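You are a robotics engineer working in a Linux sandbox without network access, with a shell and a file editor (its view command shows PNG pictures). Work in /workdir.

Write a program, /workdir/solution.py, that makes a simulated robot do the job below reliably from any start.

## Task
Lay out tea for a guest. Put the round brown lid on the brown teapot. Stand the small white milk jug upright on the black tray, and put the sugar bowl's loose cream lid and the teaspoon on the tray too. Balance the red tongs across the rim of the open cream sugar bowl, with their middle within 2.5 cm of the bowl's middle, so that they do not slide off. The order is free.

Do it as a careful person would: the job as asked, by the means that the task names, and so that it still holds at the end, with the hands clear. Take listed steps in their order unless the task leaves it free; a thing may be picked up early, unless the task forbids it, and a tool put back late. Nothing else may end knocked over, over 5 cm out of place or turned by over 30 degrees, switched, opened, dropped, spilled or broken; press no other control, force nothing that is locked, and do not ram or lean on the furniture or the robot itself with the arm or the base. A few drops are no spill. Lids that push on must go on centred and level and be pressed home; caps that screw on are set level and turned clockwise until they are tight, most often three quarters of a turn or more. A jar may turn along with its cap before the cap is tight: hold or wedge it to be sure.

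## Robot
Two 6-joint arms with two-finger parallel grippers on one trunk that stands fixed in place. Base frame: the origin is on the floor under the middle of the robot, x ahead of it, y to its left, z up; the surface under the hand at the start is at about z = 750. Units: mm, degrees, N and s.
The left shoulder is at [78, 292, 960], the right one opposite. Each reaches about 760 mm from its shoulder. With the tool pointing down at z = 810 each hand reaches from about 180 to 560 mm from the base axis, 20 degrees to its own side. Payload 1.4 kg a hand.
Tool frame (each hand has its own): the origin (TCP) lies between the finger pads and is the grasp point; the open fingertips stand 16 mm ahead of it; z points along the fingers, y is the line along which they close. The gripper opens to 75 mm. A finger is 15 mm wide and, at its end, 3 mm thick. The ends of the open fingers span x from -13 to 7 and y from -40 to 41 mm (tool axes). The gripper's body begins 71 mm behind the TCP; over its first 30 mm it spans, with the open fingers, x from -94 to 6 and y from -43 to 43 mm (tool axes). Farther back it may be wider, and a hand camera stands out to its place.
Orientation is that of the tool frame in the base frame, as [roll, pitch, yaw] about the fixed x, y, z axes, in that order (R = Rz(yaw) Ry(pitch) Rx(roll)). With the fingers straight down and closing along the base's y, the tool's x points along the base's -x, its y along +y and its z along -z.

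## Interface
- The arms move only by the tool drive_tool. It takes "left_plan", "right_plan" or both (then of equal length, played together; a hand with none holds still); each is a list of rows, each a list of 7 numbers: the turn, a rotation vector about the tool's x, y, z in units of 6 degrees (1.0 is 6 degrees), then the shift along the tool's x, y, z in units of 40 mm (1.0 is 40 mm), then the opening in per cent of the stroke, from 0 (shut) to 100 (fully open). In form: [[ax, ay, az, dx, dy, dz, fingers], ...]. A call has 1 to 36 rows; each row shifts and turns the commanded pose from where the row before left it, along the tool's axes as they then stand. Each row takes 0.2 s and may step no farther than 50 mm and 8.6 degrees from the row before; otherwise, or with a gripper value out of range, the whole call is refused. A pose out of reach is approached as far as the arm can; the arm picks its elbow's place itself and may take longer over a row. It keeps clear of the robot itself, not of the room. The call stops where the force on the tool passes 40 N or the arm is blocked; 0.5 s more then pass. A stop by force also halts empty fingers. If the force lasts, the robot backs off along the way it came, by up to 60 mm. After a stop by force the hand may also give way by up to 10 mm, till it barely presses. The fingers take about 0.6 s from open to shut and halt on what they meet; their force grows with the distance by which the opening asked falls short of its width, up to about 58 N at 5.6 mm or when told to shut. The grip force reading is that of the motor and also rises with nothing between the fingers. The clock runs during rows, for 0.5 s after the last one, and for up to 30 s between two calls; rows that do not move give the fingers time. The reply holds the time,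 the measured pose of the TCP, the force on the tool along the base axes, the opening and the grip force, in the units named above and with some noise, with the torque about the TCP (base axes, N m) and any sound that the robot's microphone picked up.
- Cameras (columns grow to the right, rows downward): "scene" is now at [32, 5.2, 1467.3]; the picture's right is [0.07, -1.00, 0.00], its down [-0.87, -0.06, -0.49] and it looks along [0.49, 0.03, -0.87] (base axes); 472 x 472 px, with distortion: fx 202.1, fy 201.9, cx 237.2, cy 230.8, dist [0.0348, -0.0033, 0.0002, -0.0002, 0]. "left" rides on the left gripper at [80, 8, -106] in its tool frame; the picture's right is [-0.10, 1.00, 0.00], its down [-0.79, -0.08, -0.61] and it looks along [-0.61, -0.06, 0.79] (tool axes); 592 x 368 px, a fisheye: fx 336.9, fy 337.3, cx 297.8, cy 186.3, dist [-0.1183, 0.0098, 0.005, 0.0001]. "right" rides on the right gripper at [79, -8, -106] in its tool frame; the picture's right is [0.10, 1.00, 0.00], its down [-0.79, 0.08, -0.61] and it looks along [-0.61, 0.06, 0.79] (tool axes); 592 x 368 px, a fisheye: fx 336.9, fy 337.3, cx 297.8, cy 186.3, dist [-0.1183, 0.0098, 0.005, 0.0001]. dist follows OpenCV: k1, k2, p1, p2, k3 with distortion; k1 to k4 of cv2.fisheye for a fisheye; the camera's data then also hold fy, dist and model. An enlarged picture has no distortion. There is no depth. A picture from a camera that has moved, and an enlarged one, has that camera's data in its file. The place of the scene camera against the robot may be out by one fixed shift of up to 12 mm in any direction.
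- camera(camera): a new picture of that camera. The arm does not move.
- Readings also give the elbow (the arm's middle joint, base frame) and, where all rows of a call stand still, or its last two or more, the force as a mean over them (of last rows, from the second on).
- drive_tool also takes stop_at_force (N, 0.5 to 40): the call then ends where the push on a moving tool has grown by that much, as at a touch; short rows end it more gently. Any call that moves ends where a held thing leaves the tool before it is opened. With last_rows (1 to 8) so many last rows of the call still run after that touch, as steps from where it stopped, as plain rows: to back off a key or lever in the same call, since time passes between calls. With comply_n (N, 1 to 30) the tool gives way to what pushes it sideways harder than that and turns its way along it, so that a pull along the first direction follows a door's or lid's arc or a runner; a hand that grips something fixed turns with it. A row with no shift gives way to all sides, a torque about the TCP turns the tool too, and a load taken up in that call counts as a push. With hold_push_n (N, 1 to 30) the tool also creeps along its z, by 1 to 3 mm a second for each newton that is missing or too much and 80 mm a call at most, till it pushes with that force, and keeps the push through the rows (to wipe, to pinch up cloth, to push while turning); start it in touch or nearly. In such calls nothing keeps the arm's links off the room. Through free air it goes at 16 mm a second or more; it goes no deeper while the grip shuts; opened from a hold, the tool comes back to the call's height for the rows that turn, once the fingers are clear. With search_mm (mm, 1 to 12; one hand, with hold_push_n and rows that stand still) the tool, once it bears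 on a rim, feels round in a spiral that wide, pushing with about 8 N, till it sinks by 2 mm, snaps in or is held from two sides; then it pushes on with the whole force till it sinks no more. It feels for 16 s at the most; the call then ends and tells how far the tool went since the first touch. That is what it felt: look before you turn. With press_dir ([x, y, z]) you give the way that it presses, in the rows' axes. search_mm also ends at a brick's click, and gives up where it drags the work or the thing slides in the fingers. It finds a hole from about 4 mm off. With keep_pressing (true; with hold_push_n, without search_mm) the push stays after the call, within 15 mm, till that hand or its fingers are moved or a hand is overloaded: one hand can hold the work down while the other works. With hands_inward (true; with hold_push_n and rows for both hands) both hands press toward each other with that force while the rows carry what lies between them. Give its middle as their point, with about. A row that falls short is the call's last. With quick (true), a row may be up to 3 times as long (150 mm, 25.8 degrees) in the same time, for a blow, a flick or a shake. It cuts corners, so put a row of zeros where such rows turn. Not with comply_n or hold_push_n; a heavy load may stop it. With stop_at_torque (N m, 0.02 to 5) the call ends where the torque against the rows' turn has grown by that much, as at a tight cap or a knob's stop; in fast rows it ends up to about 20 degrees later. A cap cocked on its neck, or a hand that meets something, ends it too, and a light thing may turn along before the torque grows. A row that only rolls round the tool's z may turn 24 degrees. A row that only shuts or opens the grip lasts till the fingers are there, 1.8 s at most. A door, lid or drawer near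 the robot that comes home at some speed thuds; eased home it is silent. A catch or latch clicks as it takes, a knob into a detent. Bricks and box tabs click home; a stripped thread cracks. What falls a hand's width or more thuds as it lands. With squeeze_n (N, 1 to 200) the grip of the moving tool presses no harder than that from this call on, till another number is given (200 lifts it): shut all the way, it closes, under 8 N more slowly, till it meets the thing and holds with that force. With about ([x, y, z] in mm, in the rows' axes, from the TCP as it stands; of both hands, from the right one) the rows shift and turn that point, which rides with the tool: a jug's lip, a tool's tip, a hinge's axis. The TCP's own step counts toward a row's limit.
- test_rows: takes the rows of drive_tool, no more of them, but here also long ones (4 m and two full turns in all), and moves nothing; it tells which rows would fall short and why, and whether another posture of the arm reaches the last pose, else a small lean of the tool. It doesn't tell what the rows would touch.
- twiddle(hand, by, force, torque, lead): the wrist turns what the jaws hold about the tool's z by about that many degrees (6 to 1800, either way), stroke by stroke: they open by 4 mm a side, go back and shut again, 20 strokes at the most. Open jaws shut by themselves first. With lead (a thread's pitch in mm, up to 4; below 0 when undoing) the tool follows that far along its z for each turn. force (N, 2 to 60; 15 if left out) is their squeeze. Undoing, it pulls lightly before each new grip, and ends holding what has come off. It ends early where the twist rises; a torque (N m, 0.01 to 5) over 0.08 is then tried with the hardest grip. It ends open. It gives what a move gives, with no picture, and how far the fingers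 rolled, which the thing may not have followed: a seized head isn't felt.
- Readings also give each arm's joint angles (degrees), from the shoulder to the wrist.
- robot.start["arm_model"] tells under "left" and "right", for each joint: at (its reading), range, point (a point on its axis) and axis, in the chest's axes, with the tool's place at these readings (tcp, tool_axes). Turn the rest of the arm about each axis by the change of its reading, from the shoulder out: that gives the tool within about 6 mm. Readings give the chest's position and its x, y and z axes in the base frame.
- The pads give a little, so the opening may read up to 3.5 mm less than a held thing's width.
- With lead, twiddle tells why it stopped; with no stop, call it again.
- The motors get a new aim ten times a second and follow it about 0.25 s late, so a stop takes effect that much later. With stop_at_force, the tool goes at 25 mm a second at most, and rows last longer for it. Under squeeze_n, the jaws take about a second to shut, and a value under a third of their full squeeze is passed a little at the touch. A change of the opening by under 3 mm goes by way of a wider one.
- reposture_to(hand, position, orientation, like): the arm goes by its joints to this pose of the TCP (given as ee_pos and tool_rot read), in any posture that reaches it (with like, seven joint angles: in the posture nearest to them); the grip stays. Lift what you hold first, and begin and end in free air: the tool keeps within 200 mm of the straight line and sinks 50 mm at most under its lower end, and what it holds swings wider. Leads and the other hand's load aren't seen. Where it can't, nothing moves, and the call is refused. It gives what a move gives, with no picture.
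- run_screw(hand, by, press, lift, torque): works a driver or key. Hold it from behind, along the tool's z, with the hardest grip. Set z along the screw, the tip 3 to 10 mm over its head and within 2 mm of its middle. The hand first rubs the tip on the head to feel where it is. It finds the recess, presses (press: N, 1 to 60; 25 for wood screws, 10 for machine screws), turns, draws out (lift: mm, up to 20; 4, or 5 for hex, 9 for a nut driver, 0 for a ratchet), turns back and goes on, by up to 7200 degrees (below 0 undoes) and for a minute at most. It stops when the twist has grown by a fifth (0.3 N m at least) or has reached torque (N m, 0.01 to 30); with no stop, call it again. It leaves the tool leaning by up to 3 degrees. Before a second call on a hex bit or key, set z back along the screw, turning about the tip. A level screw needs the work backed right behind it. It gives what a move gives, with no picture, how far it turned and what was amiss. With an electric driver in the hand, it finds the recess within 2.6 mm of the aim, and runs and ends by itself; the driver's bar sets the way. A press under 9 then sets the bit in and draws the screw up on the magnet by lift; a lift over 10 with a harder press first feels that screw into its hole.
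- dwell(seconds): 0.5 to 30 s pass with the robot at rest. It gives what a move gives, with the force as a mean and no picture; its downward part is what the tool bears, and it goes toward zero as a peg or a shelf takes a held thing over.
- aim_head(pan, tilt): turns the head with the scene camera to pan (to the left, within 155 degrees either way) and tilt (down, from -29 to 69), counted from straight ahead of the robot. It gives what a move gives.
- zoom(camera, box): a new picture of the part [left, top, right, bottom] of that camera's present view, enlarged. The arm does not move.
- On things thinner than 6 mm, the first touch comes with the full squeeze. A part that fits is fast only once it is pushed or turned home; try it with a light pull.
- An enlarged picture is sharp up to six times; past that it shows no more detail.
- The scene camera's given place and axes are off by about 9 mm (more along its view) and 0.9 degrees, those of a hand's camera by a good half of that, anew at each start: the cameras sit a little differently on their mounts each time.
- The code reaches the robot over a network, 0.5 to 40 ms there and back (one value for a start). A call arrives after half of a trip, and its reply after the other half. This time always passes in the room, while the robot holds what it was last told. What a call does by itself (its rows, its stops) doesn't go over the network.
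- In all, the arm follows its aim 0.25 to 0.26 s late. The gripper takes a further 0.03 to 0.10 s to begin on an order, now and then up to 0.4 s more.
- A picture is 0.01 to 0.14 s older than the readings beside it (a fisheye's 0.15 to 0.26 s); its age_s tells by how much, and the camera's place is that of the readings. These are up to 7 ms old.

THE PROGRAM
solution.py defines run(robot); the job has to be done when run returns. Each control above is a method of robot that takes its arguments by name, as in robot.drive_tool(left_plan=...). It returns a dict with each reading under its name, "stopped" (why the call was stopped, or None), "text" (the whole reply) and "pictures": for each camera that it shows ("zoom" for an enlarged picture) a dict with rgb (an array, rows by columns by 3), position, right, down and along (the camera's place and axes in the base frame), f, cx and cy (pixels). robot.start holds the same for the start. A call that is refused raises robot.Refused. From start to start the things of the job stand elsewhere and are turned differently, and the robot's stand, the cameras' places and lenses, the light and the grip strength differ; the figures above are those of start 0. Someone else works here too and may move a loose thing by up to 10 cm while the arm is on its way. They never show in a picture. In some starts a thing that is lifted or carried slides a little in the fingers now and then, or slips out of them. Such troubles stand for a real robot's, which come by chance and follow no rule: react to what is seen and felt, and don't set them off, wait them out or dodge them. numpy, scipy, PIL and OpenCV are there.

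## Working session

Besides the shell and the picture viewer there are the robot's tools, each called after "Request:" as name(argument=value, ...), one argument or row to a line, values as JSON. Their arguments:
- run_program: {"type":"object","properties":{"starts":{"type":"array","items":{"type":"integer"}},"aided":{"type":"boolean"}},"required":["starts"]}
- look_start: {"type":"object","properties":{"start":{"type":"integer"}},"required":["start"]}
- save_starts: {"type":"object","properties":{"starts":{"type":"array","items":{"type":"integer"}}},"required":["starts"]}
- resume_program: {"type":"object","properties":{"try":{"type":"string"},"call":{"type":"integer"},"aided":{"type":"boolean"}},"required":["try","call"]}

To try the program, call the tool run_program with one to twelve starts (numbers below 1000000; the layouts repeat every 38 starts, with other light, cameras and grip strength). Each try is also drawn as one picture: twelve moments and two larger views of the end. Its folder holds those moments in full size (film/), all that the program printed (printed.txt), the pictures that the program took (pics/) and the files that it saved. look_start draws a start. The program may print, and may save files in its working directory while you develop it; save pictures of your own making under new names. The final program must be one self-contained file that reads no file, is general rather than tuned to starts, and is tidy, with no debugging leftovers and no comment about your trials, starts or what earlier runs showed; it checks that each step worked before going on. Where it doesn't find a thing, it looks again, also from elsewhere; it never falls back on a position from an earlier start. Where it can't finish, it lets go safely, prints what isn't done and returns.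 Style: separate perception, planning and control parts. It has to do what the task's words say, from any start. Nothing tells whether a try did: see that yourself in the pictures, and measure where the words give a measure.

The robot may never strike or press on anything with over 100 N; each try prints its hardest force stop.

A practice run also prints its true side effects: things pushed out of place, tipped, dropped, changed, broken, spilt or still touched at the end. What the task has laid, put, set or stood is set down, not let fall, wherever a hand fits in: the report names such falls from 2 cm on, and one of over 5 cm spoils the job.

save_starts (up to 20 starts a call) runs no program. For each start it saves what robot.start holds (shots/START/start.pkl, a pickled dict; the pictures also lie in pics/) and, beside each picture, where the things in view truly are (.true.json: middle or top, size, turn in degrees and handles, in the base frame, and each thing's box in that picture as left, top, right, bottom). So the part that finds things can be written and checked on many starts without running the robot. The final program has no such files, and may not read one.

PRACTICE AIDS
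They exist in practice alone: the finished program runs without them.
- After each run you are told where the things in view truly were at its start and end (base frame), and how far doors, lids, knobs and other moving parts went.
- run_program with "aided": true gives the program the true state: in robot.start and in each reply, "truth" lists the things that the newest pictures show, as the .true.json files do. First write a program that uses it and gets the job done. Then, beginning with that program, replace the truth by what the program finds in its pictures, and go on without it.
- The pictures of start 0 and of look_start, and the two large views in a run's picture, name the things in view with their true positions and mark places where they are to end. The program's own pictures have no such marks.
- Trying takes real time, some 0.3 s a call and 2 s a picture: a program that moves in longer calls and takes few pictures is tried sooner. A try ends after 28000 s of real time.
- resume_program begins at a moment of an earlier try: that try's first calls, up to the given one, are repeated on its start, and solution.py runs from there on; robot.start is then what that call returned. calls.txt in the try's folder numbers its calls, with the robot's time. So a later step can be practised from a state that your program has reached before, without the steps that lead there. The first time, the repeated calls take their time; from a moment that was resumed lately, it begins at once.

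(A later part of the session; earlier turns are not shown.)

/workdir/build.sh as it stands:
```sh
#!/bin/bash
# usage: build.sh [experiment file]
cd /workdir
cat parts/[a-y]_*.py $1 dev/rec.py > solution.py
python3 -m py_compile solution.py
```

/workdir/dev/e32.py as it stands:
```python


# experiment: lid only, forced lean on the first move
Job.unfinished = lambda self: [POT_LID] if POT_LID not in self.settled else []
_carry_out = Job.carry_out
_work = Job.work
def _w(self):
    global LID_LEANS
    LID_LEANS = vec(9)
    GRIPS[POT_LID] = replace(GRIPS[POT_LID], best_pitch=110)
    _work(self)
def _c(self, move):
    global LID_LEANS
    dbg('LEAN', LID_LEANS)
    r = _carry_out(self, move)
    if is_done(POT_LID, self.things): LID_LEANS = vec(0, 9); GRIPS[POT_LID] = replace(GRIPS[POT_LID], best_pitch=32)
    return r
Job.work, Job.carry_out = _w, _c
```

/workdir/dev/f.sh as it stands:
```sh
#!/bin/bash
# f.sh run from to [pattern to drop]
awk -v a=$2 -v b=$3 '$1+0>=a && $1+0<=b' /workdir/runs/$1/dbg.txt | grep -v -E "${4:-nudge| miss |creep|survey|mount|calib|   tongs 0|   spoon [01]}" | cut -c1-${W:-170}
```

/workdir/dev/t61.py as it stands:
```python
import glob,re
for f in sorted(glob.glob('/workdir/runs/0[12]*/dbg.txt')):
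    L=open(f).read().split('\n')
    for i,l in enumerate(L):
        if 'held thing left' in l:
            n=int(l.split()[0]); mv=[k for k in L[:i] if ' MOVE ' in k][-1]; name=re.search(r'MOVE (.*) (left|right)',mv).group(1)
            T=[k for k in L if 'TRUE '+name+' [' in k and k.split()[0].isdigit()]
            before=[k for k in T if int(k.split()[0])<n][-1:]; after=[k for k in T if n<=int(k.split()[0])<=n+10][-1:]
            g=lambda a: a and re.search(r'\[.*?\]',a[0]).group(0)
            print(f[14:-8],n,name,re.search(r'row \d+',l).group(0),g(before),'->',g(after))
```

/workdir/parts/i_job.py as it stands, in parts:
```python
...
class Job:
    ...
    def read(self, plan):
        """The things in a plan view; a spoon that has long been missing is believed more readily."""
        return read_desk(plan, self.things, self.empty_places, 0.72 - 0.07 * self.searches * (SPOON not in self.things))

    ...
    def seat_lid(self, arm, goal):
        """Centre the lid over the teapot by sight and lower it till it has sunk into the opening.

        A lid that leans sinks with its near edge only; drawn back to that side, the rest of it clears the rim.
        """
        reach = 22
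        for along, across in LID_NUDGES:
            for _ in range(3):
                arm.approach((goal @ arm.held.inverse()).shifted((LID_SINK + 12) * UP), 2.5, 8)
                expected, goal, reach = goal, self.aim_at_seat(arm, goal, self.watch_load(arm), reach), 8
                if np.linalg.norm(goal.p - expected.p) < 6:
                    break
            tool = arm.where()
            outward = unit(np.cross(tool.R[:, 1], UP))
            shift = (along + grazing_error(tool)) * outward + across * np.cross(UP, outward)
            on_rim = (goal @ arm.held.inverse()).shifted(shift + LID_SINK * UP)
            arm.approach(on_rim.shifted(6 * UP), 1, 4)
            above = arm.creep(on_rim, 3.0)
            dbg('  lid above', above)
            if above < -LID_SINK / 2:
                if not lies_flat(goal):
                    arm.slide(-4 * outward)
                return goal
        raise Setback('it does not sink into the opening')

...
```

```bash
cd /workdir; for s in 64 71; do echo == $s; n=$(grep "lid above" runs/031_start$s/dbg.txt | tail -1 | cut -d' ' -f1); dev/f.sh 031_start$s $((n-6)) $((n+14)) "survey|   spoon|  tongs" | cut -c1-130; done
```

```text
== 64
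80        TRUE teapot lid [687. 478. 867.   9.] -56.0 [  0.74  -0.42 867.  ]
80 77.8     nudge [ 0.43  0.34 -1.68] [-5.33 -0.85 -0.51] 3.0 [-4.5, -0.9, 0.5]
81        TRUE teapot lid [687. 478. 864.   9.] -56.0 [  0.74  -0.42 864.  ]
81 78.5     nudge [ 0.23 -0.46  1.52] [-5.43 -0.29 -0.71] 3.0 [-2.6, -1.8, 1.0]
82        TRUE teapot lid [690. 477. 864.   9.] -56.0 [  3.74  -1.42 864.  ]
82 79.3     nudge [-1.97  0.24  1.62] [-3.39 -0.67  2.19] 3.0 [-2.9, -1.0, 2.0]
83        TRUE teapot lid [690. 477. 862.  10.] -56.0 [  3.74  -1.42 862.  ]
83 80.0     nudge [-1.87  0.04  3.62] [-2.12 -0.63  3.19] 3.0 [0.3, 0.2, 0.7]
84        TRUE teapot lid [688. 477. 858.   9.] -56.0 [  1.74  -1.42 858.  ]
84 80.7     nudge [-0.07  0.04  7.32] [-2.61 -0.66  2.49] 3.0 [-4.9, -1.4, 1.7]
85        TRUE teapot lid [689. 478. 858.  10.] -56.0 [  2.74  -0.42 858.  ]
85 81.4     nudge [-0.87 -0.46  7.82] [-1.77 -0.19  4.99] 3.0 [-0.6, -0.3, 1.3]
86 82.2   lid above -7.87
87 82.9     nudge [-3.86 -1.06  0.  ] [ 0.4 -0.6  0.3] 0 [-1.8, -1.2, -1.9]
88 83.6     nudge [-3.46 -1.36  0.3 ] [2.7  0.44 0.  ] 0 [6.4, 2.5, 0.3]
89        TRUE teapot lid [688. 478. 858.  11.] -56.0 [  1.74  -0.42 858.  ]
89 84.3     nudge [-2.66  0.74  0.8 ] [ 4.32 -0.71 -0.5 ] 0 [0.8, 0.0, -0.4]
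90 85.1     nudge [-1.86 -1.26  0.4 ] [ 5.38  0.78 -0.1 ] 0 [7.6, 1.8, -1.2]
91        TRUE teapot lid [687. 478. 858.  11.] -56.0 [  0.74  -0.42 858.  ]
92        TRUE teapot lid [686. 477. 859.  10.] -56.0 [ -0.26  -1.42 859.  ]
93        TRUE teapot lid [686. 478. 857.   6.] -56.0 [ -0.26  -0.42 857.  ]
93 88.6     nudge [ 0.09  0.03 18.04] [-1.7 -0.8  1.4] -7.0 [-1.5, -0.4, -0.6]
94 89.3     nudge [ 1.89  0.73 19.64] [-3.56 -1.52 -7.2 ] -7.0 [-1.2, 0.6, -2.7]
95 90.1     nudge [ 0.19  0.83 15.94] [ -3.18  -2.13 -10.5 ] -7.0 [-6.4, -1.7, -1.5]
96 90.9     nudge [-0.91  0.43  8.04] [-2.21 -2.3  -9.6 ] -6.43 [11.4, 2.3, -1.1]
97 91.6     nudge [-0.31 -0.17  5.34] [ -2.17  -2.   -13.33] -4.27 [1.5, 0.1, -2.7]
== 71
148        TRUE teapot lid [622. 473. 871.  10.] -12.0 [  0.23   2.44 871.  ]
148 144.3     nudge [ 0.37  0.01 -3.38] [-3.18 -1.49  0.2 ] 3.0 [0.4, 0.1, 2.0]
149        TRUE teapot lid [622. 473. 868.   9.] -12.0 [  0.23   2.44 868.  ]
149 145.1     nudge [-0.03  0.21 -0.18] [-3.04 -1.7  -0.  ] 3.0 [-0.3, -0.5, 1.1]
150        TRUE teapot lid [623. 473. 865.  10.] -12.0 [  1.23   2.44 865.  ]
150 145.8     nudge [-0.53  0.61  2.92] [-2.52 -2.24 -0.1 ] 3.0 [-2.2, -0.5, 2.8]
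151        TRUE teapot lid [622. 473. 861.  10.] -12.0 [  0.23   2.44 861.  ]
151 146.6     nudge [0.17 0.11 5.92] [-2.85 -2.17 -0.1 ] 3.0 [2.1, 0.0, 1.3]
152        TRUE teapot lid [623. 473. 859.  10.] -12.0 [  1.23   2.44 859.  ]
152 147.3     nudge [-0.03 -0.19  8.52] [-2.77 -1.94  0.3 ] 3.0 [0.1, -0.5, 1.8]
153        TRUE teapot lid [624. 473. 859.  10.] -12.0 [  2.23   2.44 859.  ]
153 148.1     nudge [-0.93 -0.29  8.62] [-1.85 -1.71  3.2 ] 3.0 [-0.9, -0.7, 2.6]
154 148.8   lid above -9.01
155 149.6     nudge [-3.82 -1.2   0.  ] [ 0.3 -0.8  0.4] 0 [3.7, 1.9, -0.6]
156        TRUE teapot lid [624. 472. 859.  11.] -12.0 [  2.23   1.44 859.  ]
156 150.3     nudge [-3.12 -0.5   0.3 ] [ 2.27 -0.66  0.1 ] 0 [3.9, 1.6, 0.3]
157 151.0     nudge [-2.32 -0.9  -0.2 ] [3.65 0.09 0.6 ] 0 [5.3, 1.5, -1.1]
158        TRUE teapot lid [623. 471. 859.  11.] -12.0 [  1.23   0.44 859.  ]
158 151.8     nudge [-1.32  0.2  -0.1 ] [ 4.27 -0.38  0.5 ] 0 [5.3, 2.4, -3.2]
160        TRUE teapot lid [622. 471. 859.  11.] -12.0 [  0.23   0.44 859.  ]
161        TRUE teapot lid [625. 472. 857.   9.] -12.0 [  3.23   1.44 857.  ]
161 155.0     nudge [-0.02 -0.01 18.09] [-1.5 -0.6 -3.6] -7.0 [-0.8, 0.2, -0.8]
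162 155.8     nudge [ 2.88  1.09 20.69] [ -4.39  -1.7  -13.2 ] -7.0 [-0.5, 0.0, -6.0]
163 156.5     nudge [ 0.38 -0.21 11.99] [ -3.9   -1.16 -11.5 ] -7.0 [-0.1, -0.8, -1.6]
164 157.2     nudge [-0.22  0.09  5.39] [ -3.57  -1.32 -11.9 ] -4.32 [-0.4, 0.7, -2.4]
168 159.8   check lid 0.65 4.16 0.74 4.04
168 159.8     nudge [-0.04 -0.01 24.12] [ -2.71  -1.18 -11.31] -7.0 [2.1, 1.2, -2.2]
```

```bash
cd /workdir; sed -i 's/arm.slide(-4 \* outward)/arm.slide(-7 * outward)/' parts/i_job.py; ./build.sh dev/e32.py; rm -rf runs/029_* runs/030_* runs/025_*
```

```text
(no output)
```

Request:
run_program(
  starts=[64,71,102,50],
  aided=true,
)

```text
start 64: the program ran to its end; ended at 104 s after 117 calls; force stops 0; side effects: none; picture: runs/032_start64/film.png
truly, at the start (base frame, mm): teapot lid middle [519.0, 232.0, 770.0], turned -79.0 degrees; teapot middle [689.0, 479.0, 797.0], turned -168.0 degrees; milk jug middle [630.0, -21.0, 800.0], turned -31.0 degrees; tea tray top [410.0, -220.0, 755.0], turned -90.0 degrees; sugar bowl lid middle [626.0, 115.0, 768.0], turned -132.0 degrees; teaspoon middle [398.0, 11.0, 757.0], turned 8.0 degrees; tongs middle [515.0, 422.0, 765.0], turned -90.0 degrees; sugar bowl middle [288.0, 183.0, 782.0], turned -96.0 degrees; leather tray middle [410.0, -220.0, 761.0], turned -90.0 degrees; top desk drawer middle [459.0, 130.0, 613.0], slid to 0.0 (shut 0.0, open 360.0)
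truly, at the end (base frame, mm): teapot lid middle [683.0, 478.0, 854.0], turned -56.0 degrees; teapot middle [688.0, 478.0, 797.0], turned -168.0 degrees; milk jug middle [630.0, -21.0, 800.0], turned -31.0 degrees; tea tray top [410.0, -220.0, 755.0], turned -90.0 degrees; sugar bowl lid middle [626.0, 115.0, 768.0], turned -132.0 degrees; teaspoon middle [398.0, 11.0, 757.0], turned 8.0 degrees; tongs middle [515.0, 422.0, 765.0], turned -90.0 degrees; sugar bowl middle [288.0, 183.0, 782.0], turned -96.0 degrees; tea bag middle [547.0, -460.0, 760.0]; leather tray middle [410.0, -220.0, 761.0], turned -90.0 degrees
truly, parts that move: top desk drawer slides from 0 (shut) to 360 (open) mm: 0 at the start, 0 to 0 on the way, 0 at the end; kettle lid turns from 0 (shut) to 80 (open) degrees: 0 at the start, 0 to 0 on the way, 0 at the end; kettle switch turns from 0 (shut) to 14 (open) degrees: 0 at the start, 0 to 0 on the way, 0 at the end; kettle lid button slides from 0 (shut) to 3 (open) mm: -0 at the start, -0 to -0 on the way, -0 at the end; desk light switch rocker turns from -7 (shut) to 7 (open) degrees: 7 at the start, 7 to 7 on the way, 7 at the end; earbud case lid turns from 0 (shut) to 100 (open) degrees: -0 at the start, -0 to -0 on the way, -0 at the end
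Tea is laid out.

start 71: the program ran to its end; ended at 346 s after 387 calls; force stops 0; side effects: none; picture: runs/032_start71/film.png
truly, at the start (base frame, mm): teapot lid middle [643.0, 282.0, 770.0], turned -13.0 degrees; teapot middle [710.0, 479.0, 797.0], turned -10.0 degrees; milk jug middle [608.0, -10.0, 800.0], turned 0.0 degrees; tea tray top [415.0, -266.0, 755.0], turned 93.0 degrees; sugar bowl lid middle [706.0, 108.0, 768.0], turned 139.0 degrees; teaspoon middle [447.0, -51.0, 757.0], turned 17.0 degrees; tongs middle [553.0, 276.0, 765.0], turned -90.0 degrees; sugar bowl middle [473.0, 135.0, 782.0], turned 99.0 degrees; leather tray middle [415.0, -266.0, 761.0], turned 93.0 degrees
truly, at the end (base frame, mm): teapot lid middle [712.0, 477.0, 854.0], turned 60.0 degrees; teapot middle [711.0, 479.0, 797.0], turned -8.0 degrees; milk jug middle [608.0, -10.0, 800.0], turned 0.0 degrees; tea tray top [415.0, -266.0, 755.0], turned 93.0 degrees; sugar bowl lid middle [706.0, 108.0, 768.0], turned 139.0 degrees; teaspoon middle [447.0, -51.0, 757.0], turned 17.0 degrees; tongs middle [553.0, 276.0, 765.0], turned -90.0 degrees; sugar bowl middle [473.0, 135.0, 782.0], turned 99.0 degrees; leather tray middle [415.0, -266.0, 761.0], turned 93.0 degrees; tea bag middle [597.0, -460.0, 760.0]
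truly, parts that move: top desk drawer slides from 0 (shut) to 360 (open) mm: 0 at the start, 0 to 0 on the way, 0 at the end; kettle lid turns from 0 (shut) to 80 (open) degrees: 0 at the start, 0 to 0 on the way, 0 at the end; kettle switch turns from 0 (shut) to 14 (open) degrees: 0 at the start, 0 to 0 on the way, 0 at the end; kettle lid button slides from 0 (shut) to 3 (open) mm: -0 at the start, -0 to -0 on the way, -0 at the end; earbud case lid turns from 0 (shut) to 100 (open) degrees: -0 at the start, -0 to -0 on the way, -0 at the end
The teapot lid did not stay in place.
Moving the teapot lid: the teapot is not where it was.
Tea is laid out.

start 102: the program ran to its end; ended at 102 s after 110 calls; force stops 0; side effects: none; picture: runs/032_start102/film.png
truly, at the start (base frame, mm): teapot lid middle [519.0, 232.0, 770.0], turned -79.0 degrees; teapot middle [689.0, 479.0, 797.0], turned -168.0 degrees; milk jug middle [630.0, -21.0, 800.0], turned -31.0 degrees; tea tray top [410.0, -220.0, 755.0], turned -90.0 degrees; sugar bowl lid middle [626.0, 115.0, 768.0], turned -132.0 degrees; teaspoon middle [398.0, 11.0, 757.0], turned 8.0 degrees; tongs middle [515.0, 422.0, 765.0], turned -90.0 degrees; sugar bowl middle [288.0, 183.0, 782.0], turned -96.0 degrees; leather tray middle [410.0, -220.0, 761.0], turned -90.0 degrees; top desk drawer middle [459.0, 130.0, 613.0], slid to 0.0 (shut 0.0, open 360.0)
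truly, at the end (base frame, mm): teapot lid middle [686.0, 479.0, 854.0], turned -58.0 degrees; teapot middle [689.0, 479.0, 797.0], turned -168.0 degrees; milk jug middle [630.0, -21.0, 800.0], turned -31.0 degrees; tea tray top [410.0, -220.0, 755.0], turned -90.0 degrees; sugar bowl lid middle [626.0, 115.0, 768.0], turned -132.0 degrees; teaspoon middle [398.0, 11.0, 757.0], turned 8.0 degrees; tongs middle [515.0, 422.0, 765.0], turned -90.0 degrees; sugar bowl middle [288.0, 183.0, 782.0], turned -96.0 degrees; leather tray middle [410.0, -220.0, 761.0], turned -90.0 degrees; tea bag middle [547.0, -460.0, 760.0]
truly, parts that move: top desk drawer slides from 0 (shut) to 360 (open) mm: 0 at the start, 0 to 0 on the way, 0 at the end; kettle lid turns from 0 (shut) to 80 (open) degrees: 0 at the start, 0 to 0 on the way, 0 at the end; kettle switch turns from 0 (shut) to 14 (open) degrees: 0 at the start, 0 to 0 on the way, 0 at the end; desk light switch rocker turns from -7 (shut) to 7 (open) degrees: 7 at the start, 7 to 7 on the way, 7 at the end; kettle lid button slides from 0 (shut) to 3 (open) mm: -0 at the start, -0 to -0 on the way, -0 at the end; earbud case lid turns from 0 (shut) to 100 (open) degrees: -0 at the start, -0 to -0 on the way, -0 at the end
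Tea is laid out.

start 50: the program ran to its end; ended at 171 s after 185 calls; force stops 0; side effects: none; picture: runs/032_start50/film.png
truly, at the start (base frame, mm): teapot lid middle [512.0, 322.0, 770.0], turned -48.0 degrees; teapot middle [704.0, 439.0, 797.0], turned -6.0 degrees; milk jug middle [545.0, -44.0, 800.0], turned -2.0 degrees; tea tray top [410.0, -270.0, 755.0], turned -90.0 degrees; sugar bowl lid middle [643.0, 61.0, 768.0], turned -82.0 degrees; teaspoon middle [336.0, -37.0, 757.0], turned 144.0 degrees; tongs middle [372.0, 368.0, 765.0], turned -90.0 degrees; sugar bowl middle [327.0, 174.0, 782.0], turned 158.0 degrees; leather tray middle [410.0, -270.0, 761.0], turned -90.0 degrees; top desk drawer middle [459.0, 80.0, 613.0], slid to 0.0 (shut 0.0, open 360.0)
truly, at the end (base frame, mm): teapot lid middle [705.0, 439.0, 854.0], turned 16.0 degrees; teapot middle [704.0, 439.0, 797.0], turned -6.0 degrees; milk jug middle [545.0, -44.0, 800.0], turned -2.0 degrees; tea tray top [410.0, -270.0, 755.0], turned -90.0 degrees; sugar bowl lid middle [643.0, 61.0, 768.0], turned -82.0 degrees; teaspoon middle [336.0, -37.0, 757.0], turned 144.0 degrees; tongs middle [372.0, 368.0, 765.0], turned -90.0 degrees; sugar bowl middle [327.0, 174.0, 782.0], turned 158.0 degrees; leather tray middle [410.0, -270.0, 761.0], turned -90.0 degrees; tea bag middle [547.0, -510.0, 760.0]
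truly, parts that move: top desk drawer slides from 0 (shut) to 360 (open) mm: 0 at the start, 0 to 0 on the way, 0 at the end; kettle lid turns from 0 (shut) to 80 (open) degrees: 0 at the start, 0 to 0 on the way, 0 at the end; kettle switch turns from 0 (shut) to 14 (open) degrees: 0 at the start, 0 to 0 on the way, 0 at the end; desk light switch rocker turns from -7 (shut) to 7 (open) degrees: 7 at the start, 7 to 7 on the way, 7 at the end; kettle lid button slides from 0 (shut) to 3 (open) mm: -0 at the start, -0 to -0 on the way, -0 at the end; earbud case lid turns from 0 (shut) to 100 (open) degrees: -0 at the start, -0 to -0 on the way, -0 at the end
Moving the teapot lid: the fingers do not hold the teapot lid.
The teapot lid did not stay in place.
Tea is laid out.
```

```bash
cd /workdir; for s in 71 50; do echo == $s; grep "MOVE\|SETBACK\|check lid\|lid above\|locate teapot [01]\|TRUE teapot lid" runs/032_start$s/dbg.txt | python3 -c "
import sys
L=sys.stdin.read().splitlines()
for i,l in enumerate(L):
    if 'TRUE' in l and i+1<len(L) and ('TRUE' in L[i+1] or 'check' not in L[i+1] and 'above' not in L[i+1] and 'SETB' not in L[i+1]): continue
    if 'locate' in l and float(l.split()[4])>0.5: continue
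    print(l[:100])
" | head -42; done
```

```text
== 71
40 34.7 MOVE teapot lid left 28.05 True 45.0 [628.35 288.4  790.07] [704.63 481.46 839.3 ]
87        TRUE teapot lid [714. 480. 859.  10.] 65.0 [  1.24   1.49 859.  ]
87 87.9   lid above -8.09
94        TRUE teapot lid [710. 479. 857.  14.] 65.0 [ -2.76  -0.51 857.  ]
104 101.7   check lid 0.77 15.86 0.59 3.59
119 110.5 MOVE teapot lid left 1.54 True 55.0 [698.93 480.77 872.74] [706.81 483.   834.  ]
128 128.5   check lid 0.72 15.68 0.56 2.14
161 160.7   locate teapot 0.44 [-12.34  -2.84   0.58] [ 0.01 -0.  ]
161 160.7 SETBACK the teapot is not where it was
199        TRUE teapot lid [710. 481. 860.   2.] 64.0 [ -2.76   1.49 860.  ]
199 195.2   lid above -0.48
221        TRUE teapot lid [714. 483. 861.   1.] 64.0 [  1.24   3.49 861.  ]
221 212.0   lid above -1.14
246        TRUE teapot lid [712. 481. 860.   1.] 64.0 [ -0.76   1.49 860.  ]
246 231.1   lid above -0.75
267        TRUE teapot lid [709. 481. 860.   1.] 64.0 [ -3.76   1.49 860.  ]
267 247.1   lid above -0.46
286        TRUE teapot lid [716. 480. 856.   4.] 61.0 [  3.24   0.49 856.  ]
288 263.2   lid above -2.03
311        TRUE teapot lid [710. 483. 862.   1.] 61.0 [ -3.77   4.39 862.  ]
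311 280.5   lid above -0.98
337        TRUE teapot lid [706. 477. 861.   0.] 61.0 [ -7.77  -1.61 861.  ]
337 300.4   lid above 0.44
364 319.6 MOVE teapot lid left 1.85 True 55.0 [694.35 473.24 872.74] [701.01 478.   834.  ]
377 340.6   check lid 0.58 1.38 0.57 4.16
== 50
40 33.5 MOVE teapot lid left 27.5 True 50.0 [520.32 318.13 789.43] [722.72 443.24 839.3 ]
64        TRUE teapot lid [512. 322. 770.   0.] -55.0 
64 61.6 SETBACK the fingers do not hold the teapot lid
79 68.5 MOVE teapot lid left 27.87 True 50.0 [520.38 330.7  789.43] [722.61 443.16 839.3 ]
135        TRUE teapot lid [708. 442. 860.   9.] 15.0 [  1.22   3.29 860.  ]
135 128.4   lid above -7.52
142        TRUE teapot lid [705. 439. 854.   0.] 16.0 [ -1.78   0.29 854.  ]
150 139.7   check lid 0.62 5.61 0.59 2.34
164 147.4 MOVE teapot lid left 1.58 True 55.0 [710.3  439.82 872.74] [718.31 441.54 834.  ]
175 166.5   check lid 0.58 1.42 0.59 2.77
```

```bash
cd /workdir; ./build.sh; cd dev; python3 t61.py 2>&1 | cut -c1-150 | tail -26
```

```text
016_start7 171 teaspoon row 1 [315. -33. 757.  18.] -> [ 381. -350.  779.    3.]
016_start8 130 sugar bowl lid row 1 [553. 129. 768.   0.] -> []
018_start25 72 teapot lid row 8 [577. 211. 797.   0.] -> [541. 243. 770.   0.]
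018_start28 350 tongs row 11 [440. 425. 791.   0.] -> [418. 357. 765.   0.]
018_start6 196 sugar bowl lid row 9 [644. 108. 793.   0.] -> [575.  78. 768.   0.]
020_start11 206 teaspoon row 9 [247.  49. 785.  22.] -> [269.  10. 757.  18.]
020_start13 448 sugar bowl lid row 11 [633. 129. 794.   0.] -> [551.  83. 768.   0.]
020_start13 561 milk jug row 11 [605. -63. 822.   1.] -> [ 613. -132.  800.    0.]
021_start14 138 sugar bowl lid row 21 [520. 143. 793.   0.] -> [435.  -6. 776.  15.]
021_start14 398 milk jug row 7 [571.  -2. 824.   1.] -> [561.  -9. 800.   0.]
022_start32 76 teapot lid row 17 [451. 130. 791.   1.] -> [470. 226. 770.   0.]
022_start32 121 teapot lid row 12 [470. 227. 798.   0.] -> [417. 262. 770.   0.]
022_start32 499 teapot lid row 1 [417. 262. 781.   0.] -> [414. 267. 770.   0.]
022_start55 158 sugar bowl lid row 15 [590.  35. 791.   1.] -> [455.   7. 774.  11.]
023_start111 204 teaspoon row 8 [364.  17. 781.   1.] -> [378. -10. 757.  18.]
023_start78 272 milk jug row 9 [557. -61. 825.   0.] -> [532. -78. 800.   0.]
023_start79 69 teapot lid row 8 [552. 224. 796.   0.] -> [527. 247. 770.   0.]
023_start79 114 teapot lid row 15 [526. 247. 798.   0.] -> [541. 296. 770.   0.]
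023_start79 160 sugar bowl lid row 11 [568. 120. 794.   0.] -> [483.  82. 768.   0.]
024_start86 66 teapot lid row 1 [579. 177. 775.   4.] -> [580. 175. 770.   0.]
024_start86 199 teaspoon row 11 [403.  20. 785.   0.] -> [404. -65. 769.  18.]
027_start126 96 sugar bowl lid row 9 [648. 156. 796.   0.] -> [599. 146. 768.   0.]
```

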